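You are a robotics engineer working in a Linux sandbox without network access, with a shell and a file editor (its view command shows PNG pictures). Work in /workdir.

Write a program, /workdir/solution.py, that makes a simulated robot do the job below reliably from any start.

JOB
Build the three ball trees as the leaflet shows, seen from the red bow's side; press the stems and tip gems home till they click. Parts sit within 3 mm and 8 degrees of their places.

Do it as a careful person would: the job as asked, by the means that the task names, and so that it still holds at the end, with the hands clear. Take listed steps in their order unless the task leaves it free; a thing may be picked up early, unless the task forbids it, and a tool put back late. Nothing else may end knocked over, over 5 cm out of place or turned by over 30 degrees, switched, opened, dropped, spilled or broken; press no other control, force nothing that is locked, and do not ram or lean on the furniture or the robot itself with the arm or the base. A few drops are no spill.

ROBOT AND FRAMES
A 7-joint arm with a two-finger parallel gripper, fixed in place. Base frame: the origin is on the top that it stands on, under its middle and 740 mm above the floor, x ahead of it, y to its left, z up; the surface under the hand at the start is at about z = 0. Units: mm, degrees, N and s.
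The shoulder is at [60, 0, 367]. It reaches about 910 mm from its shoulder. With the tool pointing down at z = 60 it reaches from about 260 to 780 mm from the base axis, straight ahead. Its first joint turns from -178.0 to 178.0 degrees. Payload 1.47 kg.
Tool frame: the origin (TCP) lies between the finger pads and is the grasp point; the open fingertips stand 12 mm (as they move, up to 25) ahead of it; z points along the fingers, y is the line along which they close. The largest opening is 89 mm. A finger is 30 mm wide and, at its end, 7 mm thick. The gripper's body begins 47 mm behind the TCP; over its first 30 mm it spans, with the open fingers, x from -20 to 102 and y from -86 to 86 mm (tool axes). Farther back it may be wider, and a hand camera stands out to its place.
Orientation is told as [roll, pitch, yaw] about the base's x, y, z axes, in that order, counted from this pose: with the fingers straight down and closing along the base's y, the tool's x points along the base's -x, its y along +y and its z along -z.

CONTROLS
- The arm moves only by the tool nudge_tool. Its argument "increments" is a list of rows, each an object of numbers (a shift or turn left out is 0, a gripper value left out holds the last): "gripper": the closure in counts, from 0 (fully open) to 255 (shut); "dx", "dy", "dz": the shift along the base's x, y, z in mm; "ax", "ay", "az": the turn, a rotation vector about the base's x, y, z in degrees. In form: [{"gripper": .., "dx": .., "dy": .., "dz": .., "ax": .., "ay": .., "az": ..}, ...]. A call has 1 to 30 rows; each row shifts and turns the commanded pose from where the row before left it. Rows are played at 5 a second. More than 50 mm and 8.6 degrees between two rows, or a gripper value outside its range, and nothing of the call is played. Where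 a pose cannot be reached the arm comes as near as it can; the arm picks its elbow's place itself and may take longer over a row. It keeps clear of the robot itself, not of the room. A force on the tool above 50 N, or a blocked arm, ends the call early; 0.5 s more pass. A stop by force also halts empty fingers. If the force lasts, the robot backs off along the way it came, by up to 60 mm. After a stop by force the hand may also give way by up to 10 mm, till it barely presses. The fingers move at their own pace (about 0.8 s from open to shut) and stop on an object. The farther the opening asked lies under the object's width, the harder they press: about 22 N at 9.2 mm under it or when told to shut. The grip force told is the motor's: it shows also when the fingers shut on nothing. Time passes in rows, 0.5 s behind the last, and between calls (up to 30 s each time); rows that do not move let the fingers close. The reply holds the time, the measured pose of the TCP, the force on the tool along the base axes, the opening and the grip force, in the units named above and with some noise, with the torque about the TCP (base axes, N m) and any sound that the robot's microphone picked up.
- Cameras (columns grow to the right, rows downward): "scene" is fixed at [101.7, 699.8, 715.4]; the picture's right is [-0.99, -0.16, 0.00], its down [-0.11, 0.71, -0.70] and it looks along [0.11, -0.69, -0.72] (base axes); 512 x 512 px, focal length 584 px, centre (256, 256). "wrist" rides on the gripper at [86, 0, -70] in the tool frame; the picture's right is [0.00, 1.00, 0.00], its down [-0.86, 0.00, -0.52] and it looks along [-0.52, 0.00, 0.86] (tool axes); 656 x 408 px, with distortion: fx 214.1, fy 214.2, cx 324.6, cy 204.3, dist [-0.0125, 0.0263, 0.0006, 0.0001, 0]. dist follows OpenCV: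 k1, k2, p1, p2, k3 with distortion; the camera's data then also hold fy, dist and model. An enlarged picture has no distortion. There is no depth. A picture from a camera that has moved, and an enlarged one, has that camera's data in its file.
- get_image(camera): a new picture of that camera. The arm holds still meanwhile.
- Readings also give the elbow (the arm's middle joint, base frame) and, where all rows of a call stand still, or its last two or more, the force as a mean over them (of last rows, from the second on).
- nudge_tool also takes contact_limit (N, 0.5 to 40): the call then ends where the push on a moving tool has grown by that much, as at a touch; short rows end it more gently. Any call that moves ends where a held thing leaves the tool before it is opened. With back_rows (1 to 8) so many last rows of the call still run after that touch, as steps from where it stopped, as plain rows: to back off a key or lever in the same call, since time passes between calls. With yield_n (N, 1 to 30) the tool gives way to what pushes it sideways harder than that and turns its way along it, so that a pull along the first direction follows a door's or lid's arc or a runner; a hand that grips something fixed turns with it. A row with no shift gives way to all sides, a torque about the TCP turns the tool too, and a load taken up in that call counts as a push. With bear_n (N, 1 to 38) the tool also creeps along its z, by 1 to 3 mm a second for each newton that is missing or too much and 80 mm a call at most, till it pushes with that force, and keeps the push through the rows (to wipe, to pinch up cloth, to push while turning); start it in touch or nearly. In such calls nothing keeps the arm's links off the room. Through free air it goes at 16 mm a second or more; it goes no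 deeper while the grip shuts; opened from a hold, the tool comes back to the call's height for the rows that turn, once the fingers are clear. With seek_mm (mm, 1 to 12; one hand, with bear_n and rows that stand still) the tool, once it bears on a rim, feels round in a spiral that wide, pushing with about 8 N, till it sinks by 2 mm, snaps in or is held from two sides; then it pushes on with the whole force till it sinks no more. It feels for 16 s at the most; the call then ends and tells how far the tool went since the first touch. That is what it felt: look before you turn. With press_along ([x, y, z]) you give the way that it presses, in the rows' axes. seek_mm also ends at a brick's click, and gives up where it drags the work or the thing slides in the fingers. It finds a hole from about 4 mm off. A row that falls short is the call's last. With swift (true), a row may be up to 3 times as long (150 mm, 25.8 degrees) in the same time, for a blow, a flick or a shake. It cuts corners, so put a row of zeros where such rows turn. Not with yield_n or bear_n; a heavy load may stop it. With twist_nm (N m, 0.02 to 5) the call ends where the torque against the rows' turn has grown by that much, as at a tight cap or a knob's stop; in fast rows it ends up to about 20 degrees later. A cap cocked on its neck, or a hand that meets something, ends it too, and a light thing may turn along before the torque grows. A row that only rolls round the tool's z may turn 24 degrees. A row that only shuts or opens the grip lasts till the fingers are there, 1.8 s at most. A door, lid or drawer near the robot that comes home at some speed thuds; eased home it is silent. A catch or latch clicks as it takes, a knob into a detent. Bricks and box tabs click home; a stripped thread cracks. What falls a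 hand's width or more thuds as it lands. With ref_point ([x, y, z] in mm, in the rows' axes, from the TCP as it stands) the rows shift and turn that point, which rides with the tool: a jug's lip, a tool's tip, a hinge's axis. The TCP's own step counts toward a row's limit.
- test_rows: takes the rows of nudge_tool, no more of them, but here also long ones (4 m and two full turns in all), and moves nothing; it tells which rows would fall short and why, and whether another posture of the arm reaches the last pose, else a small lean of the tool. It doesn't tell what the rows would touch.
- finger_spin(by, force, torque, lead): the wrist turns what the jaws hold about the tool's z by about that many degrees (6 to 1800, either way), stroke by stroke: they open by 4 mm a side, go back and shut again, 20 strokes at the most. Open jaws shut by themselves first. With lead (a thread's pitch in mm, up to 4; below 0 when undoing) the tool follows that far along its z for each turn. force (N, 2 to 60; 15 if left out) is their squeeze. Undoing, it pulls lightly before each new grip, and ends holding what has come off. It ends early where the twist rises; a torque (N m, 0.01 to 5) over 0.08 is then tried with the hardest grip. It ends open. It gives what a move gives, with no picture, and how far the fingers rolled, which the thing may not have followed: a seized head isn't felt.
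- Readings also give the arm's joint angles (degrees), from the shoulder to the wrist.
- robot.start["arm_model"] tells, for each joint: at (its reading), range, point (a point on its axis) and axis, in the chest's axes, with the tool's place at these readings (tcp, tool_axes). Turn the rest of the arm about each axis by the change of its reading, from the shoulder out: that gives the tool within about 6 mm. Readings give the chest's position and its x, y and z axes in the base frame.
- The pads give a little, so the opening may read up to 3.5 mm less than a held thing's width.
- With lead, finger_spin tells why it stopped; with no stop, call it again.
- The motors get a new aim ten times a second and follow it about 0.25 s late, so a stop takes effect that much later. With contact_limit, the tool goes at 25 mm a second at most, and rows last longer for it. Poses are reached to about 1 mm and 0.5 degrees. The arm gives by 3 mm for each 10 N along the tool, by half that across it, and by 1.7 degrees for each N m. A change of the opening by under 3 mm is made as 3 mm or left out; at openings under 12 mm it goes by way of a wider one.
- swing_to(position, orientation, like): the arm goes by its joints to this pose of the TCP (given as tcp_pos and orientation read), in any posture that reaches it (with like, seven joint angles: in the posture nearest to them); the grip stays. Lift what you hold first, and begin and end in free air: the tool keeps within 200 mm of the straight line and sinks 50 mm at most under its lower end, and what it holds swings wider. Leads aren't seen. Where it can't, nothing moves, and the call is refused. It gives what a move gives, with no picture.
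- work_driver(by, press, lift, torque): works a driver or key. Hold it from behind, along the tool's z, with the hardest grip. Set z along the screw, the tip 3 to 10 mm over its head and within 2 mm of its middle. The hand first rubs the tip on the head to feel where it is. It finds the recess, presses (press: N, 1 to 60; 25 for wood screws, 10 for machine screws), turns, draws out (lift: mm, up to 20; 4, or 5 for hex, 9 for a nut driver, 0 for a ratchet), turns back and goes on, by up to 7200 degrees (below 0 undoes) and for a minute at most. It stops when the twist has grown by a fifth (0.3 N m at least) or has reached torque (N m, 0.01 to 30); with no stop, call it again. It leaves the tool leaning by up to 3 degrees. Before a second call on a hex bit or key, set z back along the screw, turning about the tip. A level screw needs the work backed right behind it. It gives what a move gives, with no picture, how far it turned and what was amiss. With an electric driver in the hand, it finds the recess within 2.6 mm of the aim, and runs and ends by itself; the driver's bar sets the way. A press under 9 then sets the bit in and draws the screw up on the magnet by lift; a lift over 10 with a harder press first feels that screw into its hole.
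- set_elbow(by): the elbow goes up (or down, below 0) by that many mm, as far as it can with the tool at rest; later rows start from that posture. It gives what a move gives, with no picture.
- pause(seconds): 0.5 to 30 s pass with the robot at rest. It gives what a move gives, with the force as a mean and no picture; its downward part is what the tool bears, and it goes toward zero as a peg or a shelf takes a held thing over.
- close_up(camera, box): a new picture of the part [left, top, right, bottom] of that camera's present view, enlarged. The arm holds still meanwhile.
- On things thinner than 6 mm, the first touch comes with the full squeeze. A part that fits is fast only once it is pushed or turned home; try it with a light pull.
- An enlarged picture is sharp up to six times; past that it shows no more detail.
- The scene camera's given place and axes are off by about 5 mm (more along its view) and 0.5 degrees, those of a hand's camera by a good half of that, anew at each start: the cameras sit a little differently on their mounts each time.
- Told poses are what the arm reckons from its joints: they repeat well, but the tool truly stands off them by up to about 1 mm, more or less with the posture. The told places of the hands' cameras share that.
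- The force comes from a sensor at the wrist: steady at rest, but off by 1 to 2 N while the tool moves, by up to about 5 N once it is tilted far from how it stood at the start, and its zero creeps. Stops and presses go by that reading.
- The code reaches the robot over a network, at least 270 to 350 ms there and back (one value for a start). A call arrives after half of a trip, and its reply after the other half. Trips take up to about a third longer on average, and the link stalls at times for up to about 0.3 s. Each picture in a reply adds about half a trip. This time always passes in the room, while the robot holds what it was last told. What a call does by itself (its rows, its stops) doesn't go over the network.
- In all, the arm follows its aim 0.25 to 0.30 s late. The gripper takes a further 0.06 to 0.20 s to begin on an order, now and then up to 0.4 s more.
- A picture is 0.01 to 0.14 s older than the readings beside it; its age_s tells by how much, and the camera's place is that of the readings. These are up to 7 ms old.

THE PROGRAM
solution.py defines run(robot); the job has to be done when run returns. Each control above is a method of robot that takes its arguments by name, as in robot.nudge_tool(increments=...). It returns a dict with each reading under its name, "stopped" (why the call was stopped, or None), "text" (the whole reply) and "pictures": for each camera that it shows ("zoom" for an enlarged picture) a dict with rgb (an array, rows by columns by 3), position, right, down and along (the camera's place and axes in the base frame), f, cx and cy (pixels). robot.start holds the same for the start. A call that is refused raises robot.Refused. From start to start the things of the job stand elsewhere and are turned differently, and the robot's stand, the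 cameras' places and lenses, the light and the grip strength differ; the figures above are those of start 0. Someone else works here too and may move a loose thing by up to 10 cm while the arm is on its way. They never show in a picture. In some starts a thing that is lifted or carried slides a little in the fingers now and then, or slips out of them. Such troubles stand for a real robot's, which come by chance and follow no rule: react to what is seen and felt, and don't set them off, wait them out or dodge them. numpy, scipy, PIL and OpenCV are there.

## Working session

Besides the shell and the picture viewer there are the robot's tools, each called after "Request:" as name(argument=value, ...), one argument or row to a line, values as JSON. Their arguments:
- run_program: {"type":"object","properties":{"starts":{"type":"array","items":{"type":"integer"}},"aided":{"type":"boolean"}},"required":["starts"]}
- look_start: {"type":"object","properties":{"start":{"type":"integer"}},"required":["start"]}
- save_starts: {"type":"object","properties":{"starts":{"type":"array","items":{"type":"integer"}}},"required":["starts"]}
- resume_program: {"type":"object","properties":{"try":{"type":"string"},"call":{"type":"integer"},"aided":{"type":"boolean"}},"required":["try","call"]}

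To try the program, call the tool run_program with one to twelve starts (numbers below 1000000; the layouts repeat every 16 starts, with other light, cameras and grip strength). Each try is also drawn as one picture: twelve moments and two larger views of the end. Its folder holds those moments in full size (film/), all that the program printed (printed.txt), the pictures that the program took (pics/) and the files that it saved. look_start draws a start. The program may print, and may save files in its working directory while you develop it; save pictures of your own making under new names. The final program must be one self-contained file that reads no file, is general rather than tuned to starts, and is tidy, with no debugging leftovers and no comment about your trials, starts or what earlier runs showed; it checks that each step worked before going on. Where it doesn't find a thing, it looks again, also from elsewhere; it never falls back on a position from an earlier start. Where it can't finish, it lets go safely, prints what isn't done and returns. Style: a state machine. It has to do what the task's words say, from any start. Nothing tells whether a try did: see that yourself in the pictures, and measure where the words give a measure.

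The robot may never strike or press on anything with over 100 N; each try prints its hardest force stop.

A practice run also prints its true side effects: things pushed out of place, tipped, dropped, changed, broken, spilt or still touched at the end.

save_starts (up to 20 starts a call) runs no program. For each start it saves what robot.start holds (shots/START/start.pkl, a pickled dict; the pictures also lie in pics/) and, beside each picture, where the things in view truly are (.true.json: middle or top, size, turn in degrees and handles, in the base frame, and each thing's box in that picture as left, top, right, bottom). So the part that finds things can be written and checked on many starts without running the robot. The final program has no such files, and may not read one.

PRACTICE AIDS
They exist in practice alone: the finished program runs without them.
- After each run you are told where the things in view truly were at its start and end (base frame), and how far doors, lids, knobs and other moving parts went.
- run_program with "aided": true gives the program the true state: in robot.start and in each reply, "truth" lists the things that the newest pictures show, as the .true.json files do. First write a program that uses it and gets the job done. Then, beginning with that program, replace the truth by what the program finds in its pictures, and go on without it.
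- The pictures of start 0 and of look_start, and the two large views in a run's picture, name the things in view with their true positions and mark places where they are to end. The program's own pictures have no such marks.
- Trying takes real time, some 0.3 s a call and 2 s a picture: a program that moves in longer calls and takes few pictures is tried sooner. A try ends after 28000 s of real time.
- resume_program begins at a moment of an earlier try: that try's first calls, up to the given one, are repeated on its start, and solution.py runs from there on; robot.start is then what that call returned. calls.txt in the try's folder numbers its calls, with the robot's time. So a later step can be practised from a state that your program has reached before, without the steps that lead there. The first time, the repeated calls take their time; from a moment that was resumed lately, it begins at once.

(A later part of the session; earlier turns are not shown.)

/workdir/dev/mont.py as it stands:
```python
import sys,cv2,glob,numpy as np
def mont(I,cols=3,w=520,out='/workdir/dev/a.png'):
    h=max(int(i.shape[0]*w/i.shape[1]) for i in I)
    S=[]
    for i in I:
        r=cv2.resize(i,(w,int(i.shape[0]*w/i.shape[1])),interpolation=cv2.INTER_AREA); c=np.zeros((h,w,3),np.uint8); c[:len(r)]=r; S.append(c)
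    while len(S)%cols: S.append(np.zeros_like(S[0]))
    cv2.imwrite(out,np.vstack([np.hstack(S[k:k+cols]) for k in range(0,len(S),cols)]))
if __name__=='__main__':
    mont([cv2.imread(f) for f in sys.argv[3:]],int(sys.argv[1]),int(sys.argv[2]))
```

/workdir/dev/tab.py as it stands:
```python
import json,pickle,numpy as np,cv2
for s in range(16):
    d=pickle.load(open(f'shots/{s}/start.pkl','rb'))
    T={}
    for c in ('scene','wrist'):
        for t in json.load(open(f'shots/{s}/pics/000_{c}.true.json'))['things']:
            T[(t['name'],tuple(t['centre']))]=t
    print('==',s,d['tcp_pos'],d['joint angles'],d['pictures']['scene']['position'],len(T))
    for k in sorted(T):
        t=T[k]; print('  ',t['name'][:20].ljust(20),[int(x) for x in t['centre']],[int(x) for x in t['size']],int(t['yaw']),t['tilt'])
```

```bash
cd /workdir && cat src/80_plan.py src/90_job.py
```

```text
# --------------------------------------------------------------------------
# Planning where to look from, how to grip and how to put on
# --------------------------------------------------------------------------

WRIST = np.array([(0, 0, -150, 45), (0, 0, -200, 50), (0, 0, -250, 50.0)])
FLIP = turn([180, 0, 0])
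APPROACH = 55.0


def padded(opening):
    """The hand and wrist, with some room to spare round all but the fingers."""
    spheres = np.vstack([hand_spheres(opening), WRIST])
    spheres[spheres[:, 3] > 8, 3] += 3
    return spheres


def spheres_at(spheres, poses):
    p, R = np.array([x.p for x in poses]), np.array([x.R for x in poses])
    centres = spheres[:, :3] @ R.transpose(0, 2, 1) + p[:, None]
    return np.dstack([centres, np.broadcast_to(spheres[:, 3], centres.shape[:2])])


def holding(kind, turned, across, bite):
    """Where a part sits in the hand; `turned` are its axes in the tool frame."""
    grip = vec(across, 0, finger_reach(2 * kind.radius) - bite)
    return Pose(grip - turned[:, 2] * kind.grip_z, turned)


def upright(kind, hold):
    """The hold, with a reversible part's z toward the back of the hand."""
    if kind.reversible and hold.axis @ vec(0.5, 0, -0.87) < 0:
        return hold @ Pose([0, 0, 0], FLIP)
    return hold


class Way:
    """A straight way down to `goal`, begun from the posture `top` at cruising height."""

    def __init__(self, cost, goal, top, gate=None):
        self.cost, self.goal, self.top, self.gate = cost, goal, top, gate


class Planner:
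    def __init__(self, arm, camera, scene):
        self.arm, self.chain, self.camera, self.scene = arm, arm.chain, camera, scene

    def viewpoints(self, point, earlier, zenith, spread_bearings):
        """Postures to look at a point from, best first; new directions count as better."""
        camera, hand = self.camera, self.arm.hand()
        blocks = [b for b in self.scene.obstacles() + STAND if b.distance(point) > 0]
        poses, costs = [], []
        for bearing, lean, pixel in itertools.product(
                range(0, 360, 30), (-10, 10, 30), ((0, -0.2), (0, -0.6), (-0.5, -0.25), (0.5, -0.25))):
            tool = Pose([0, 0, 0], tool_axes(bearing, lean))
            eye = self.arm.cruise_pose(tool, hand).raised(12) @ camera.mount
            back = -unit(eye.R @ vec(*pixel, 1))
            if back[2] < 0.5:
                continue
            eye = Pose(point + back * (eye.p[2] - point[2]) / back[2], eye.R)
            cost = ((angle_between(back, UP) - zenith) / 20) ** 2
            cost += 4 * any(b.hides(eye.p, point + circle(9, 0, 6)).any() for b in blocks)
            for view in earlier:
                cost += 5 * math.exp(-(angle_between(back, view.eye.p - point) / 35) ** 2)
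                cost += 2 * spread_bearings * math.exp(-(eye.gap(view.eye)[1] / 60) ** 2)
            poses.append(eye @ camera.mount.inverse())
            costs.append(cost)
        best = np.argsort(costs)[:70]
        which, q = self.chain.postures([poses[k] for k in best], flipped=False)
        for k in np.argsort(self.arm.effort(q) + np.array(costs)[best][which]):
            if self.arm.free(q[k:k + 1], hand, blocks, 15):
                yield q[k]

    def way_up(self, q, poses, hand, blocks):
        """The postures from q through the poses, if the arm's limbs stay clear."""
        path = q[None]
        for start, end in zip(poses, poses[1:]):
            more = self.chain.follow(path[-1], start, end)
            if more is None:
                return None
            path = np.vstack([path, more[1:]])
        spheres = self.chain.spheres(path, hand)
        clear = (clearance(spheres[:, :6], blocks + STAND).min() > 8
                 and clearance(spheres[:, 5:], [COLUMN]).min() > 5)
        return path if clear else None

    def grips(self, part, opening):
        """The best hold for each attitude of the hand that has room: (cost, hold, tool, gate)."""
        kind, frame = part.kind, part.pose
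        if not isinstance(kind, Gem):
            slope = heading(frame.axis) if abs(frame.axis[2]) < 0.999 else 0
            frame = Pose(frame.p, turn_onto(UP, frame.axis) @ about_z(slope))
        floors = near(self.scene.floors(), [frame.p], 350)
        others = near(self.scene.obstacles(part) + STAND, [frame.p, frame.p + UP * 200], 350)
        hand = np.vstack([padded(opening), finger_spheres(2 * kind.radius)])
        found = []
        for side, spin, lean in itertools.product([np.eye(3), FLIP][:1 + kind.reversible],
                                                  range(0, 360, 18), range(-40, 101, 10)):
            turned = (side @ tool_axes(spin, lean)).T
            R = frame.R @ turned.T
            slant, roll = angle_between(R[:, 2], -UP), abs(90 - angle_between(R[:, 1], UP))
            if slant > 62 or roll > 40:
                continue
            cost = (slant / 35) ** 2 + (roll / 20) ** 2 + (lean / (100 if lean > 0 else 35)) ** 2
            cost += 0.6 * (slant > 5 and lean != 0) + 0.3 * (isinstance(kind, Gem) and spin % 36 != 0)
            cost += sum(3 * (tool.gap(Pose(tool.p, R))[1] < 25) for tool in part.failed_holds)
            found += [(cost + (across / 9) ** 2 + 1.5 * (1 - bite / kind.bites[0]) ** 2,
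                       holding(kind, turned, across, bite), (spin, lean, side[2, 2]))
                      for across in (0, -4, 4, -8, 8) for bite in kind.bites]
        tools = [frame @ hold.inverse() for _, hold, _ in found]
        spheres = spheres_at(hand, tools)
        fits = np.flatnonzero(clearance(spheres, floors) > 1.7)
        room = clearance(spheres[fits], others)
        costs = np.array([found[k][0] for k in fits]) + 3 * np.maximum(0, 1 - room / 9) ** 2
        taken = set()
        for k in np.argsort(costs):
            (_, hold, attitude), tool = found[fits[k]], tools[fits[k]]
            if room[k] > 1 and attitude not in taken:
                out = unit(UP - tool.R[2, 1] * tool.R[:, 1])
                gate = tool.shifted(out * APPROACH)
                way = [tool.shifted(out * d) for d in range(6, 55, 6)]
                way += [start.raised(d) for start in (tool, gate) for d in range(8, 200, 12)]
                if clearance(spheres_at(padded(opening), way), others).min() > 1:
                    taken.add(attitude)
                    yield costs[k], upright(kind, hold), tool, gate

    def pick(self, part, use):
        """The best way to grip a part: (way, hold, opening), or None.

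        `use` gives the cost of what is to be done with a hold, or None where it can't be done.
        """
        blocks, best = self.scene.obstacles(part) + self.scene.floors(), None
        for spare, extra in ((16, 0), (9, 1.5)):
            opening = 2 * part.kind.radius + spare
            hand, uses = hand_spheres(opening), {}
            grips = list(itertools.islice(self.grips(part, opening), 60))
            if not grips:
                continue
            which, q = self.chain.postures([tool for _, _, tool, _ in grips])
            costs = np.array([grips[k][0] for k in which]) + self.chain.awkwardness(q) + extra
            for k in np.argsort(costs):
                if best is not None and costs[k] > best[0].cost - 0.3:
                    break
                _, hold, tool, gate = grips[which[k]]
                key = tuple(np.r_[hold.axis * 20, hold.p / 4].round())
                if key not in uses:
                    uses[key] = use(hold)
                if uses[key] is None or (best is not None and costs[k] + uses[key] > best[0].cost):
                    continue
                loaded = np.vstack([hand, placed(part.kind.spheres(), hold)])
                top = self.arm.cruise_pose(gate, hand)
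                down = self.way_up(q[k], [tool, gate, top], hand, blocks)
                lift = self.way_up(q[k], [tool, self.arm.cruise_pose(tool, loaded)], hand, blocks)
                if down is not None and lift is not None:
                    best = Way(costs[k] + uses[key], tool, down[-1], gate), hold, opening
            if best is not None and best[0].cost < 5:
                break
        return best

    def descents(self, kind, hold, seat, highest):
        """Ways to bring a held part down upright, best first.

        It is to come as near to `seat` as there is room for, and to within `highest` mm of it.
        """
        blocks = self.scene.obstacles() + STAND
        around = near(blocks, [seat.p, seat.p + UP * 200], 350)
        hand = padded(2 * kind.radius + 12)
        level = turn_onto(hold.axis, UP)
        heights = np.r_[0:highest + 0.1:3, highest + 4:220:8]
        options = []
        for bearing in range(0, 360, 15):
            tool = Pose(seat.p, seat.R @ about_z(bearing) @ level) @ Pose(-hold.p)
            spheres = spheres_at(hand, [tool.shifted(seat.axis * h) for h in heights])
            room = clearance(spheres, near(around, [seat.p], 350))
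            tight = (clearance(spheres, self.scene.floors()) < 1) | (room < 1.5)
            lowest = np.flatnonzero(np.r_[True, tight]).max()
            if lowest < len(heights) and heights[lowest] <= highest:
                drop = heights[lowest]
                options.append(((drop / 40) ** 2 + 2 * max(0, 1 - room[lowest:].min() / 5) ** 2,
                                tool.shifted(seat.axis * drop)))
        if not options:
            return
        which, q = self.chain.postures([tool for _, tool in options])
        costs = np.array([options[k][0] for k in which]) + self.chain.awkwardness(q)
        loaded = np.vstack([hand, placed(kind.spheres(), hold)])
        for k in np.argsort(costs + self.arm.effort(q) / 5):
            tool = options[which[k]][1]
            path = self.way_up(q[k], [tool, self.arm.cruise_pose(tool, loaded)], hand,
                               blocks + self.scene.floors())
            if path is not None:
                yield Way(costs[k] + self.chain.awkwardness(path).max() / 2, tool, path[-1])

    def peephole(self, above, kind, hold, target):
        """A pose near `above` from which the held part leaves the target points in sight."""
        blocks = self.scene.obstacles() + self.scene.floors() + STAND
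        hand = np.vstack([padded(self.arm.opening), placed(kind.spheres(), hold)])
        ahead = unit(np.cross(above.R[:, 1], UP))
        shifts = [ahead * x + above.R[:, 1] * y + UP * z for x in range(-60, 76, 15)
                  for y in (0, -20, 20, -40, 40) for z in (0, 12, 25, 45)]
        for shift in sorted(shifts, key=np.linalg.norm):
            pose = above.shifted(shift)
            eye, uv = (pose @ self.camera.mount).p, self.camera.pixels(pose, target)
            screens = [kind.block(pose @ hold)] + finger_blocks(pose, self.arm.opening)
            if (np.abs(uv - self.camera.centre) > (280, 180)).any() \
                    or any(block.hides(eye, target).any() for block in screens):
                continue
            way = [above.raised(shift[2]).toward(pose, share) for share in (0.25, 0.5, 0.75, 1)]
            if clearance(spheres_at(hand, way), blocks).min() > 2 \
                    and self.way_up(self.arm.q, [self.arm.pose, pose], hand, blocks) is not None:
                return pose
        return above

    def onto_tree(self, tree, hold):
        kind, level = tree.kinds[tree.built], tree.level(tree.built)
        threaded = tree.top - TIP - 14 + kind.height / 2
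        highest = 0 if kind.clicks else max(3, threaded - level)
        return self.descents(kind, hold, tree.at(self.scene.plinth, level), highest)


def first_cost(ways):
    return next((way.cost for way in ways), None)


# --------------------------------------------------------------------------
# The job
# --------------------------------------------------------------------------

class Missing(Setback):
    """A part is not where it was thought to be."""


class Builder:
    """The state machine. Each state is a method that returns the next state."""

    def __init__(self, robot):
        self.robot = robot
        self.arm = Arm(robot)
        self.camera = Camera(self.arm)
        self.scene = Scene()
        self.planner = Planner(self.arm, self.camera, self.scene)
        self.tree = self.part = self.hold = self.plan = self.trouble = None
        self.overview = []
        self.tries = collections.Counter()

    def run(self):
        state = self.survey
        while state is not None:
            try:
                state = state()
            except (Setback, self.robot.Refused) as trouble:
                print(f'{state.__name__}: {trouble}')
                self.trouble, state = trouble, self.give_up

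    # ---- looking

    def look(self, points, margin, earlier=(), zenith=28, spread_bearings=False):
        """A picture of the points from a direction unlike the earlier ones."""
        middle = np.reshape(points, (-1, 3)).mean(axis=0)
        postures = self.planner.viewpoints(middle, earlier, zenith, spread_bearings)
        for q in itertools.islice(postures, 8):
            if self.arm.travel(q, self.scene.obstacles()):
                return self.camera.frame(points, margin)
        raise Setback('there is no place to look from')

    def sweep(self, facings, side):
        """Pictures of the bench from an arc round the base."""
        arm, views = self.arm, []
        if heading(arm.pose.p - arm.chain.shoulder) > np.mean(facings):
            facings = facings[::-1]
        for facing in facings:
            place = arm.chain.shoulder * (1, 1, 0) + about_z(facing) @ vec(340, 0, 400)
            _, q = arm.chain.postures([Pose(place, tool_axes(facing + 90 * side, 15))], False)
            if len(q) and arm.travel(q[arm.chain.awkwardness(q).argmin()], self.scene.obstacles()):
                views.append(self.camera.take(vec(200, 14), vec(545, 229)))
        return views

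    def chart(self, views, step=3):
        return Map(views, self.scene.wood, (-330, -850), (850, 850), step)

    def survey(self):
        arm, scene = self.arm, self.scene
        out = np.linalg.norm(arm.pose.p[:2])
        arm.glide(Pose([*arm.pose.p[:2] * min(1, 420 / out), max(380, arm.pose.p[2])], arm.pose.R))
        self.overview = self.sweep(range(-100, 101, 20), 1)
        scene.wood = wood_tone(self.overview)
        chart = self.chart(self.overview, 4)
        scene.leaflet = find_leaflet(chart)
        back = vec(1, 0, 0) if scene.leaflet is None else scene.leaflet.R[:, 1]
        scene.boards = find_boards(chart, back)
        self.plinths = find_plinths(chart)
        return self.calibrate

    def calibrate(self):
        scene = self.scene
        for guess in self.plinths:
            corners = guess.at([(x, y, 0) for x in (-120, 120) for y in (-40, 40)])
            views = []
            for count in range(1, 10):
                views.append(self.look(corners, 4, views, 25, spread_bearings=True))
                plinth = calibrate(self.camera, guess, views) if count >= 6 else None
                bow = 0 if plinth is None else bow_ahead(plinth, views, scene.wood)
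                if abs(bow) > 0.15:
                    scene.plinth = plinth @ Pose([0, 0, 0], about_z(0 if bow > 0 else 180))
                    print('plinth', scene.plinth.p, heading(scene.plinth.R[:, 0]), bow, count, self.camera.correction.p)
                    return self.take_stock
        raise Setback('the plinth was not found')

    def take_stock(self):
        scene = self.scene
        if scene.leaflet is not None:
            scene.leaflet = fit(LEAFLET, scene.leaflet, self.overview, WIDE, LEVEL)
        scene.boards = [(fit(BOARD, board, self.overview, WIDE, LEVEL), has_rack)
                        for board, has_rack in scene.boards]
        scene.take_stock(self.chart(self.overview))
        for board in (board for board, has_rack in scene.boards if has_rack):
            feet = board.at([(x, y, scene.table + 8) for x, y in RACK_HOLES])
            views = []
            for _ in range(2):
                views.append(self.look(np.vstack([feet + UP * 30, feet + UP * 140]), 10, views, 30))
            for kind in (SHORT, MEDIUM, TALL):
                poses = [fit(kind.shape.between(22 - kind.height / 2, kind.height),
                             Pose(foot + UP * kind.height / 2), views, spread=(4, 4, 0.3, 1, 1, 0.01))
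                         for foot in feet]
                shares = [agreement(kind.head, pose, views).mean() for pose in poses]
                print(kind.name, np.array(shares))
                if max(shares) > 0.3:
                    scene.parts.append(Part(kind, poses[np.argmax(shares)], views))
        print([(p.kind.name, p.pose.p.round()) for p in scene.parts])
        return self.choose

    # ---- one part after the other

    def choose(self):
        step = self.scene.next_step()
        if step is None:
            return self.review
        self.tree, kind = step
        self.part = next((part for part in self.scene.parts if part.kind is kind), None)
        if self.part is None:
            raise Missing(f'no {kind.name} was found')
        print('---', kind.name, self.tree.name)
        return self.prepare if self.part.views else self.inspect

    def unhidden(self, view, part):
        return view.behind(self.scene.obstacles(part) + STAND, part.pose.p, part.kind.bound)

    def inspect(self):
        part, kind, wood = self.part, self.part.kind, self.scene.wood
        views = []
        for count in range(1, 6):
            view = self.look(part.pose.p, kind.bound + 20, views, 28 if count < 3 else 45)
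            views.append(self.unhidden(view, part))
            if kind.blob(view, wood, part.pose.p, 16)[1] < 0.12:
                raise Missing(f'the {kind.name} is not where it was')
            if count > 1:
                pose, support, lead = kind.locate(views[-3:], wood, part.pose.p, 14)
                print('  located', pose.p, angle_between(pose.axis, UP).round(), round(support, 2), round(lead, 2))
                if support > 0.56 and lead > 0.05:
                    part.pose, part.views = pose, views[-3:]
                    return self.prepare
        raise Missing(f'the {kind.name} could not be made out')

    def prepare(self):
        self.plan = self.planner.pick(
            self.part, lambda hold: first_cost(self.planner.onto_tree(self.tree, hold)))
        if self.plan is None:
            raise Setback(f'there is no way to grip the {self.part.kind.name}')
        return self.pick

    def pick(self):
        arm, part, kind = self.arm, self.part, self.part.kind
        way, hold, opening = self.plan
        print('  plan', round(way.cost, 1), hold.p, hold.axis)
        arm.grip(opening)
        if not arm.travel(way.top, self.scene.obstacles()):
            raise Setback('there is no way to the part')
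        arm.glide(way.gate)
        grip = part.pose.at((0, 0, kind.grip_z))
        view = self.unhidden(self.camera.frame(grip, kind.radius + 22), part)
        seen, support = best_fit(kind.shape, [part.pose], [view], spread=(2, 2, 0.2, 1, 1, 1))
        print('  gate', seen.p - part.pose.p, round(support, 2))
        if support < 0.4:
            raise Missing(f'the {kind.name} has moved')
        goal = way.goal.shifted(seen.at((0, 0, kind.grip_z)) - grip)
        if arm.feel(goal, 5) and goal.gap(arm.pose)[0] > 2:
            raise Setback('the fingers met something')
        arm.grip(0)
        print('  gripped', arm.opening, arm.force)
        if abs(arm.opening - 2 * kind.radius) > 3:
            raise Missing(f'the fingers did not close on the {kind.name}')
        self.scene.parts.remove(part)
        self.take(hold)
        arm.glide(arm.aim.raised(28), 7)
        arm.rise()
        return self.carry

    def take(self, hold):
        self.hold = hold
        self.arm.load = np.zeros((0, 4)) if hold is None else placed(self.part.kind.spheres(), hold)

    def see_hold(self, view):
        """Measures how the part sits in the fingers."""
        kind, tool = self.part.kind, self.arm.pose
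        pose, support = best_fit(kind.shape, [tool @ self.hold], [view], (3, 2, 1.2, 0.7, 0.5),
                                 spread=(2, 1, 2, 1, 3, 1), axes=tool.R)
        hold = tool.inverse() @ pose
        print('  hold', hold.p - self.hold.p, turn_vector(hold.R @ self.hold.R.T), round(support, 2))
        self.take(hold)

    def carry(self):
        arm = self.arm
        for self.way in itertools.islice(self.planner.onto_tree(self.tree, self.hold), 5):
            if arm.travel(self.way.top, self.scene.obstacles()):
                return self.aim
        raise Setback('there is no way to the tree')

    def tool_at(self, level):
        """The tool's pose that has the held part in line with the tree at this height."""
        seat = self.tree.at(self.scene.plinth, level)
        R = turn_onto(self.way.goal.R @ self.hold.axis, seat.axis) @ self.way.goal.R
        return Pose(seat.p - R @ self.hold.p, R)

    def level(self):
        return self.scene.plinth.local((self.arm.pose @ self.hold).p)[2]

    def aim(self):
        arm, scene, tree, kind = self.arm, self.scene, self.tree, self.part.kind
        self.release = scene.plinth.local((self.way.goal @ self.hold).p)[2]
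        self.mouth = (tree.top if tree.built else 0) + kind.height / 2
        target = tree.at(scene.plinth, tree.top - 5 if tree.built else 0)
        marks = target.at(np.vstack([circle(6, 5, 6), circle(6, -5, 6)]) if tree.built else circle(9, 0, 8))
        above = self.tool_at(self.mouth + 12)
        pose = self.planner.peephole(above, kind, self.hold, marks)
        arm.glide(above.raised(pose.p[2] - above.p[2]))
        arm.glide(pose)
        held = arm.pose @ self.hold
        view = self.camera.frame([target.p, held.at((0, 0, -kind.height / 2)), held.at((0, 0, kind.height / 2 * (tree.built > 0) - 10))], kind.radius + 6)
        self.see_hold(view)
        view = view.behind([kind.block(arm.pose @ self.hold)], target.p, 10)
        if tree.built:
            stem = tree.at(scene.plinth, tree.level(0))
            bare = sum(k.height for k in tree.kinds[1:tree.built]) - tree.level(0)
            head = tree.stem.shape.between(max(bare, tree.stem.height / 2 - 30), 200)
            seen, support = best_fit(head, [stem.shifted(vec(x, y, 0)) for x, y in ((0, 0), (2, 2), (-2, 2), (2, -2), (-2, -2))], [view], spread=(3, 3, 0.05, 0.01, 0.01, 0.01))
            shift = seen.p - stem.p
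        else:
            uv = find_hole(view, target, 5)
            support = uv is not None
            shift = meeting_point([view], [uv], target.p, (30, 30, 0.01)) - target.p if support else 0 * UP
        print('  target', pose.p - above.p, shift, round(support, 2))
        if support < 0.3:
            raise Setback('the tree is not where it was')
        self.shift = shift
        arm.glide(above.raised(pose.p[2] - above.p[2]).shifted(shift))
        return self.lower

    def lower(self):
        arm, tree, kind = self.arm, self.tree, self.part.kind
        clicks = arm.clicks
        arm.glide(self.tool_at(self.mouth + 4).shifted(self.shift))
        rest, sliding = arm.force, True
        for _ in range(30):
            level, force = self.level(), arm.force - rest
            entered = self.mouth - level > (4 if kind.clicks else TIP + 5)
            print('    low', round(self.mouth - level, 1), 'left', round(level - self.release, 1), force, sliding, arm.clicks - clicks)
            if arm.clicks > clicks or level < self.release + (-4 if kind.clicks else 1) \
                    or force[2] > (32 if entered and kind.clicks else 11):
                break
            if sliding and level > self.release + 3:
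                shallow = self.mouth - level < 15
                way = min(level - self.release, 24) if shallow else level - self.release
                sliding = not arm.feel(arm.aim.raised(-way), 6, 2.5 if shallow else 5)
            else:
                aside = np.clip(force * (0.12, 0.12, 0), -0.6, 0.6)
                arm.command(arm.aim.shifted(aside - UP * 1.5))
                sliding = (arm.force - rest)[2] < 2.5 and level - self.level() > 1
        print('  lowered in', round(self.mouth - level, 1), 'left', round(level - self.release, 1), 'drop', round(level - tree.level(tree.built)), force, arm.clicks - clicks, _)
        if force[2] > 3:
            arm.command(arm.aim.raised(0.3 * force[2]))
        if not entered:
            raise Setback('it did not go on')
        arm.grip(2 * kind.radius + 12)
        self.take(None)
        tree.built += 1
        arm.rise()
        return self.check

    def check(self):
        scene, tree, kind = self.scene, self.tree, self.part.kind
        seat = tree.at(scene.plinth, tree.level(tree.built - 1))
        views = []
        for _ in range(2):
            views.append(self.look([seat.at((0, 0, z * kind.height / 2)) for z in (-1, 1)], kind.radius + 12, views, 42))
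        shape = kind.shape.between(STEM_DEPTH - kind.height / 2, 200) if tree.built == 1 else kind.shape
        seen, support = best_fit(shape, [seat @ Pose([0, 0, 0], about_z(a)) for a in kind.spins], views, (3, 2, 1.2, 0.7, 0.5), spread=(2, 2, 2, 2, 2, 20))
        print('  check', seen.p - seat.p, seen.axis * 57.3, round(support, 2))
        return self.choose

    def review(self):
        return None

    def give_up(self):
        return None


def run(robot):
    Builder(robot).run()
```

```bash
cd /workdir && cat dev/tap.py dev/lib.py dev/show.py dev/build.sh && grep -v '^    [\[l]' runs/012*/full.txt | head -150; ls runs runs/012*; python3 dev/tab.py 2>/dev/null | head -5
```

```text
# ---- dev only
import pickle, time
np.set_printoptions(precision=2, suppress=True, linewidth=200, legacy='1.25')
_log, _take, _read = [], Camera.take, Arm.read
def _keep(self, low, high):
    import sys
    v = _take(self, low, high); f = sys._getframe(1); names = []
    while f and len(names) < 4: names.append(f.f_code.co_name); f = f.f_back
    tag = next((n for n in names if n not in ('frame', 'look', 'sweep')), '?'); b = _B[0]
    _log.append((tag, v.told.p, v.told.R, v.f, v.centre, None, cv2.imencode('.png', v.rgb.astype(np.uint8))[1], dict(
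        tool=(self.arm.pose.p, self.arm.pose.R), opening=self.arm.opening, corr=(self.correction.p, self.correction.R),
        kind=b.part and b.part.kind.name, part=b.part and (b.part.pose.p, b.part.pose.R), hold=b.hold and (b.hold.p, b.hold.R),
        plinth=b.scene.plinth and (b.scene.plinth.p, b.scene.plinth.R), tree=b.tree and (b.tree.name, b.tree.built, b.tree.lean), wood=b.scene.wood)))
    print(f'    [{len(_log) - 1} {tag}]')
    return v
def _hear(self, r):
    _read(self, r); self.clock = r['clock']
    if r.get('heard') and r['heard'] != 'snap': print('    HEARD', r['heard'])
    if r['stopped'] and 'as much as was asked' not in r['stopped']: print('    STOP', r['stopped'])
Camera.take, Arm.read, _B = _keep, _hear, []
def run(robot):
    import sys, io
    t0, out = time.time(), sys.stdout; sys.stdout = open('full.txt', 'w'); _B.append(Builder(robot))
    try: _B[0].run()
    finally:
        sys.stdout.close(); sys.stdout = out; pickle.dump(_log, open('log.pkl', 'wb'))
        L = [l for l in open('full.txt') if not l.startswith((' ', '---', '[', 'plinth', 'short', 'medium', 'tall')) or 'HEARD' in l or 'STOP' in l]
        print(''.join(L[-12:]), [t.built for t in _B[0].scene.trees], 'real', round(time.time() - t0), 'cpu', round(time.process_time()))
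import glob,pickle,json,time
exec(''.join(open(f).read() for f in sorted(glob.glob('/workdir/src/*.py'))))
np.set_printoptions(precision=2,suppress=True,linewidth=170)
def start(s): return pickle.load(open(f'/workdir/shots/{s}/start.pkl','rb'))
def truth(s):
    T={}
    for c in ('scene','wrist'):
        for t in json.load(open(f'/workdir/shots/{s}/pics/000_{c}.true.json'))['things']: T[(t['name'],tuple(t['centre']))]=t
    return list(T.values())
class FakeCam:
    def __init__(s): s.correction=Pose([0,0,0])
RUNS={int(f.split('start')[1].split('/')[0]):f for f in sorted(glob.glob('/workdir/runs/00[89]_start*/log.pkl'))}
def load(s,tags=None):
    cam=FakeCam(); out=[]
    for tag,p,R,f,c,bl,png,extra in pickle.load(open(RUNS[s],'rb')):
        if tags and tag not in tags: continue
        v=View(dict(position=p,right=R[:,0],down=R[:,1],along=R[:,2],f=f,cx=c[0],cy=c[1],rgb=cv2.imdecode(png,1)),cam,[]); v.tag=tag; v.extra=extra; out.append(v)
    return cam,out
def draw(v,items,crop=None):
    im=np.ascontiguousarray(v.rgb[:,:,::-1].astype(np.uint8))
    for shape,pose in items:
        for u in project_edges(v,shape,pose)[1]: cv2.circle(im,tuple(int(round(x*8)) for x in u),8,(0,255,0),-1,cv2.LINE_AA,3)
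    if crop:
        u=v.project(items[0][1].p); h=int(crop*v.scale(items[0][1].p)); im=cv2.getRectSubPix(im,(2*h,2*h),tuple(map(float,u)))
    return im
from mont import mont
def loadcal(s,tags=None):
    cam,V=load(s); P=[v for v in V if v.tag=='plinth']; t=P[0].extra
    G=Pose(np.r_[t['centre'][:2],FLOOR],about_z(t['yaw']))@Pose([0,3,0])
    Q=calibrate(cam,G,P)
    return cam,Q,[v for v in V if not tags or v.tag in tags]
def bgr(v): return np.ascontiguousarray(v.rgb[:,:,::-1].astype(np.uint8))
def crop(v,p,r,size=None):
    u=v.project(p); h=int(r*v.scale(p)); im=cv2.getRectSubPix(bgr(v),(2*h,2*h),tuple(map(float,u)))
    return im if size is None else cv2.resize(im,(size,size))
def mosaic(V,z,step=2.,centre=(330,0),half=(760,480)):
    F=Pose([*centre,z],about_z(90))
    x,y=(np.arange(-h,h+step/2,step) for h in half); g=F.at(np.stack(np.meshgrid(-x,y,[0.]),-1)[:,:,0])
    acc=np.zeros(g.shape[:2]+(3,),np.float32); best=np.zeros(g.shape[:2])
    for v in V:
        uv=v.project(g); w=v.inside(uv)*unit(v.eye.p-g)[...,2]
        m=w>best; acc[m]=sample(v.rgb,uv)[m]; best[m]=w[m]
    return acc[:,:,::-1].astype(np.uint8)
KINDS={k.name:k for k in LEAFLET_STEPS}
def runlog(d):
    d=glob.glob(f'/workdir/runs/{d}*')[0] if not d.startswith('/') else d
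    out=[]
    for tag,p,R,f,c,_,png,e in pickle.load(open(d+'/log.pkl','rb')):
        cam=FakeCam(); cam.correction=Pose(*e['corr']); tool=Pose(*e['tool'])
        v=View(dict(position=p,right=R[:,0],down=R[:,1],along=R[:,2],f=f,cx=c[0],cy=c[1],rgb=cv2.imdecode(png,1)),cam,finger_blocks(tool,e['opening']))
        v.tag,v.e,v.tool,v.kind,v.wood=tag,e,tool,KINDS.get(e['kind']),e['wood']
        for k in ('part','hold','plinth'): setattr(v,k,e[k] and Pose(*e[k]))
        out.append(v)
    return out
from lib import *
import sys
V=runlog(sys.argv[1]); ims=[]
for a in sys.argv[4:]:
    for i,v in enumerate(V):
        if a==str(i) or a==v.tag:
            im=draw(v,[(v.kind.shape,v.tool@v.hold)]) if v.hold else bgr(v); cv2.putText(im,f'{i} {v.tag}',(4,22),0,.8,(0,255,255),2); ims.append(im)
mont(ims,int(sys.argv[2]),int(sys.argv[3]))
#!/bin/bash
cd /workdir; if [ "$1" = final ]; then cat src/*.py > solution.py; else cat src/*.py dev/tap.py > solution.py; fi; python3 -m py_compile solution.py; python3 -m pyflakes solution.py 2>/dev/null; true
plinth [320.88  33.26  43.07] 54.46452387044175 0.6801774945263809 6 [-0.   -0.77 -2.29]
short stem [0.54 0.13 0.17]
medium stem [0.08 0.12 0.58]
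tall stem [0.08 0.52 0.03]
[('trunk sleeve', array([279., 461.,  15.])), ('trunk sleeve', array([432., 491.,  15.])), ('trunk sleeve', array([117., 494.,  15.])), ('silver ball', array([ 396., -182.,   34.])), ('silver ball', array([ 253., -175.,   34.])), ('spacer bead', array([ 459., -307.,   15.])), ('spacer bead', array([ 378., -364.,   15.])), ('white ball', array([ 338., -285.,   29.])), ('white ball', array([ 235., -313.,   29.])), ('pink gem', array([186., 407.,  15.])), ('purple gem', array([384., 533.,  15.])), ('teal gem', array([327., 467.,  15.])), ('short stem', array([233., 385.,  54.])), ('medium stem', array([403., 386.,  66.])), ('tall stem', array([318., 386.,  85.]))]
--- short stem left
  plan 2.8 [ 3.99  0.   25.64] [-0.17  0.   -0.98]
  gate [0.26 0.11 0.  ] 0.68
  gripped 12.0 [ 0.7 -0.1 -0.6]
  hold [-0.02  0.03 -0.07] [ 0.11 -0.22 -0.02] 0.85
  target [-14.93   1.45   0.  ] [ 0.41 -0.66 -0.  ] 1
  lowered in 20.2 left -0.2 drop 0 [-3.   0.3 17.3] 1 5
  check [0.33 0.14 0.21] [-0.19 -0.4  57.3 ] 0.74
--- medium stem right
  plan 0.3 [ 0.    0.   37.99] [ 0.  0. -1.]
  gate [ 0.5  -0.24  0.01] 0.78
  gripped 12.0 [ 0.6 -0.2  0.2]
  hold [ 0.12  0.11 -0.04] [0.11 0.02 0.  ] 0.94
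  target [-14.68  -3.06   0.  ] [ 0.39 -0.56 -0.  ] 1
  lowered in 19.9 left 0.1 drop 0 [-3.4 -1.7 19.1] 1 11
  check [-0.44  0.53  0.75] [ 0.35 -0.41 57.3 ] 0.72
--- tall stem middle
  plan 1.3 [ 9.38  0.   56.17] [-0.17  0.   -0.98]
  gate [ 0.13  0.29 -0.  ] 0.6
  gripped 12.0 [ 0.6  0.5 -0.2]
  hold [-0.2   0.31 -0.02] [ 0.09 -0.23 -0.02] 0.94
  target [-14.8   -2.47   0.  ] [ 0.38 -0.28 -0.  ] 1
  lowered in 21.2 left -1.2 drop -1 [-5.  -2.8 15.5] 1 6
  check [-0.01 -0.03 -0.31] [-0.14 -0.13 57.3 ] 0.76
--- trunk sleeve left
  located [279.34 460.18  21.52] 0.0 0.9 0.48
  plan 2.8 [ 0.   0.  17.8] [-0.17  0.   -0.98]
  gate [0.54 0.53 0.  ] 0.89
  gripped 23.7 [ 0.6  0.2 -0.7]
  hold [ 1.45  0.04 -1.03] [ 0.24  0.26 -0.04] 0.88
  target [ 0.  0. 12.] [ 0.58 -0.42 -0.  ] 0.75
  lowered in 67.0 left -0.0 drop 3 [-0.2 -0.2 -0.1] 0 2
  check [-0.01  0.27  0.61] [-0.23 -0.26 57.3 ] 0.78
--- trunk sleeve middle
  located [433.3  491.11  21.12] 0.0 0.88 0.37
  plan 5.7 [-8.   0.  20.3] [-0.17  0.   -0.98]
  gate [-0.44  0.06  0.05] 0.88
  gripped 23.9 [-0.1 -0.5  0.8]
  hold [ 1.38  0.27 -0.93] [-0.08  0.69  0.02] 0.85
  target [ 0.  0. 12.] [ 0.5  -0.42 -0.  ] 0.67
  lowered in 71.6 left 0.4 drop 60 [ 0.2  0.1 -0.1] 0 2
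  check [-0.43  0.63  0.06] [-0.03 -0.09 57.3 ] 0.79
--- trunk sleeve right
  located [117.47 493.06  13.59] 0.0 0.94 0.44
  plan 1.3 [ 0.   0.  14.8] [ 0.  0. -1.]
  gate [ 0.1   0.51 -0.01] 0.94
  gripped 23.9 [0.4 0.2 0.3]
  hold [1.3  0.24 0.71] [ 0.04  3.14 -0.  ] 0.8
  target [ 0.  0. 12.] [ 0.19 -0.39 -0.  ] 0.71
  lowered in 69.0 left 1.0 drop 25 [0.5 0.2 0.1] 0 2
  check [-0.69 -0.55  0.26] [ 0.03 -0.09 57.3 ] 0.77
--- silver ball middle
  located [ 396.37 -182.48   33.69] 0.0 0.79 0.55
  plan 2.5 [0.   0.   8.02] [-0.17  0.   -0.98]
  gate [ 0.4  -1.02 -0.16] 0.87
  gripped 51.3 [1.1 0.3 0.4]
  hold [0.16 0.25 0.59] [ 0.09  1.86 -0.02] 0.86
  target [ 0.  0. 12.] [ 0.84 -0.3  -0.  ] 0.64
  lowered in 72.0 left -0.0 drop 36 [0.  0.2 0.1] 0 2
  check [ 0.46  0.39 -0.05] [ 0.47 -0.11 57.3 ] 0.64
--- silver ball right
  located [ 253.36 -175.73   33.8 ] 1.0 0.76 0.58
  plan 1.2 [0.   0.   8.02] [ 0.  0. -1.]
  gate [-0.52 -1.04 -0.09] 0.84
  gripped 51.5 [ 0.6 -0.2  0.6]
  hold [0.56 0.46 0.42] [ 0.25  0.55 -0.  ] 0.89
  target [-14.68  -3.06   0.  ] [ 0.31 -0.61 -0.  ] 0.68
  lowered in 69.9 left 0.1 drop 0 [0.3 0.4 0.1] 0 2
  check [-0.81  0.28  0.07] [ 0.22 -0.08 57.3 ] 0.74
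--- spacer bead middle
  located [ 458.59 -304.64   15.44] 1.0 0.92 0.46
  plan 6.6 [-8.    0.   21.65] [ 0.  0. -1.]
  gate [-0.17 -1.24  0.03] 0.93
  gripped 23.9 [ 0.5 -0.2  0.6]
  hold [ 1.93  0.3  -0.8 ] [ 0.15  0.47 -0.  ] 0.89
  target [ 0.  0. 12.] [ 0.47 -0.49  0.  ] 0.7
  lowered in 59.2 left 0.8 drop 1 [-0.5  0.1  0.3] 0 2
  check [0.39 0.26 0.29] [-0.36  0.08 57.3 ] 0.64
--- spacer bead right
  located [ 377.78 -363.61   12.95] 31.0 0.89 0.89
  plan 1.4 [ 4.   0.  20.3] [ 0.  0. -1.]
  gate [-0.35 -1.54 -0.02] 0.95
  gripped 23.7 [ 0.8 -1.5  1.3]
  hold [ 0.04  0.15 -0.76] [ 0.15 -0.08 -0.  ] 0.61
  target [ 0.  0. 12.] [ 0.35 -0.5  -0.  ] 0.74
  lowered in 21.1 left 0.9 drop 1 [-0.2  0.3 -0.1] 0 2
  check [ 0.56 -0.29  0.5 ] [ 0.16 -0.14 57.3 ] 0.87
--- white ball left
  located [ 338.62 -285.     28.49] 0.0 0.93 0.68
  plan 2.8 [0.   0.   9.41] [-0.17  0.   -0.98]
  gate [ 0.33 -1.35 -0.14] 0.96
  gripped 41.6 [ 1.  -0.2  0.5]
  hold [0.95 0.11 0.31] [-0.27  1.72  0.06] 0.91
  target [ 0.  0. 12.] [ 0.66 -0.55  0.  ] 0.73
  lowered in 45.4 left 0.6 drop 1 [-0.1 -0.2  0.5] 0 2
  check [ 0.27 -0.23  0.33] [ 0.64 -0.33 57.3 ] 0.73
--- white ball middle
  located [ 235.81 -313.22   28.61] 0.0 0.89 0.71
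  plan 1.3 [0.   0.   9.41] [-0.17  0.   -0.98]
  gate [-1.38 -1.27 -0.15] 0.96
  gripped 41.6 [ 0.4 -1.2  1.2]
  hold [ 0.89 -0.05  0.85] [ 0.09  1.71 -0.02] 0.94
  target [ 0.  0. 12.] [ 0.85 -0.24 -0.  ] 0.69
  lowered in 46.6 left 0.4 drop 0 [0.1 0.1 1.6] 0 2
  check [-0.55 -0.41  0.01] [ 1.12  0.15 57.29] 0.81
--- pink gem left
  located [186.62 407.44  22.88] 0.0 0.74 0.18
  plan 2.2 [-5.03  0.   15.98] [-0.34  0.   -0.94]
  gate [-1.01 -0.11 -0.02] 0.8
  gripped 24.8 [-0.8 -1.8  0.7]
  hold [ 1.36  0.   -0.11] [ 0.1   0.35 -0.25] 0.84
  target [0. 0. 0.] [ 0.3  -0.57  0.  ] 0.92
  lowered in 7.1 left 1.9 drop 2 [-0.8 -0.3 14.7] 1 5
  check [ 0.29 -0.36  1.51] [ 0.05  0.02 57.3 ] 0.7
--- purple gem right
  located [381.2  528.29  21.98] 0.0 0.68 0.15
  plan 0.4 [ 0.   0.  15.8] [ 0.  0. -1.]
  gate [0.38 0.45 0.03] 0.75
  gripped 24.8 [ 0.6 -0.4  0.6]
  hold [ 1.07  0.32 -0.19] [0.2  0.46 0.22] 0.81
  target [ 0.  0. 12.] [ 0.15 -0.55 -0.  ] 0.78
  lowered in 7.3 left 1.7 drop 2 [-2.3 -0.3 15.1] 1 6
  check [ 0.14 -0.11  1.14] [-0.18  0.12 57.3 ] 0.72
--- teal gem middle
  located [324.95 465.28  22.56] 0.0 0.78 0.19
  plan 1.2 [-0.52  0.   15.85] [-0.17  0.   -0.98]
  gate [ 0.67  0.81 -0.02] 0.82
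  gripped 24.8 [ 0.8 -0.2 -0.1]
  hold [0.07 0.34 0.24] [0.07 0.53 0.1 ] 0.88
  target [ 0.  0. 12.] [ 0.75 -0.4  -0.  ] 0.8
  lowered in 8.3 left 1.7 drop 2 [-4.2 -0.8 19.5] 1 7
  check [ 0.07 -0.24  1.62] [-0.   -0.27 57.3 ] 0.79
runs:
002_start1
003_start0
004_start10
005_start10
006_start6
007_start6
008_start0
009_start1
009_start10
009_start11
009_start13
009_start14
009_start15
009_start2
009_start3
009_start4
009_start6
009_start7
009_start8
010_start0
011_start3
012_start3

runs/012_start3:
calls.txt
film
film.png
full.txt
log.pkl
pics
printed.txt
solution.py
== 0 [450.7, -107.0, 298.1] [-104.0, -53.9, 71.1, 128.8, 50.8, 80.4, 124.2] [101.7 699.8 715.4] 16
   drilled silver ball  [207, -343, 32] [52, 52, 48] 24 0
   drilled silver ball  [415, -416, 32] [52, 52, 48] 139 0
   drilled white ball   [250, -590, 19] [42, 42, 37] -87 180
   drilled white ball   [254, -408, 27] [42, 42, 37] 106 0
```

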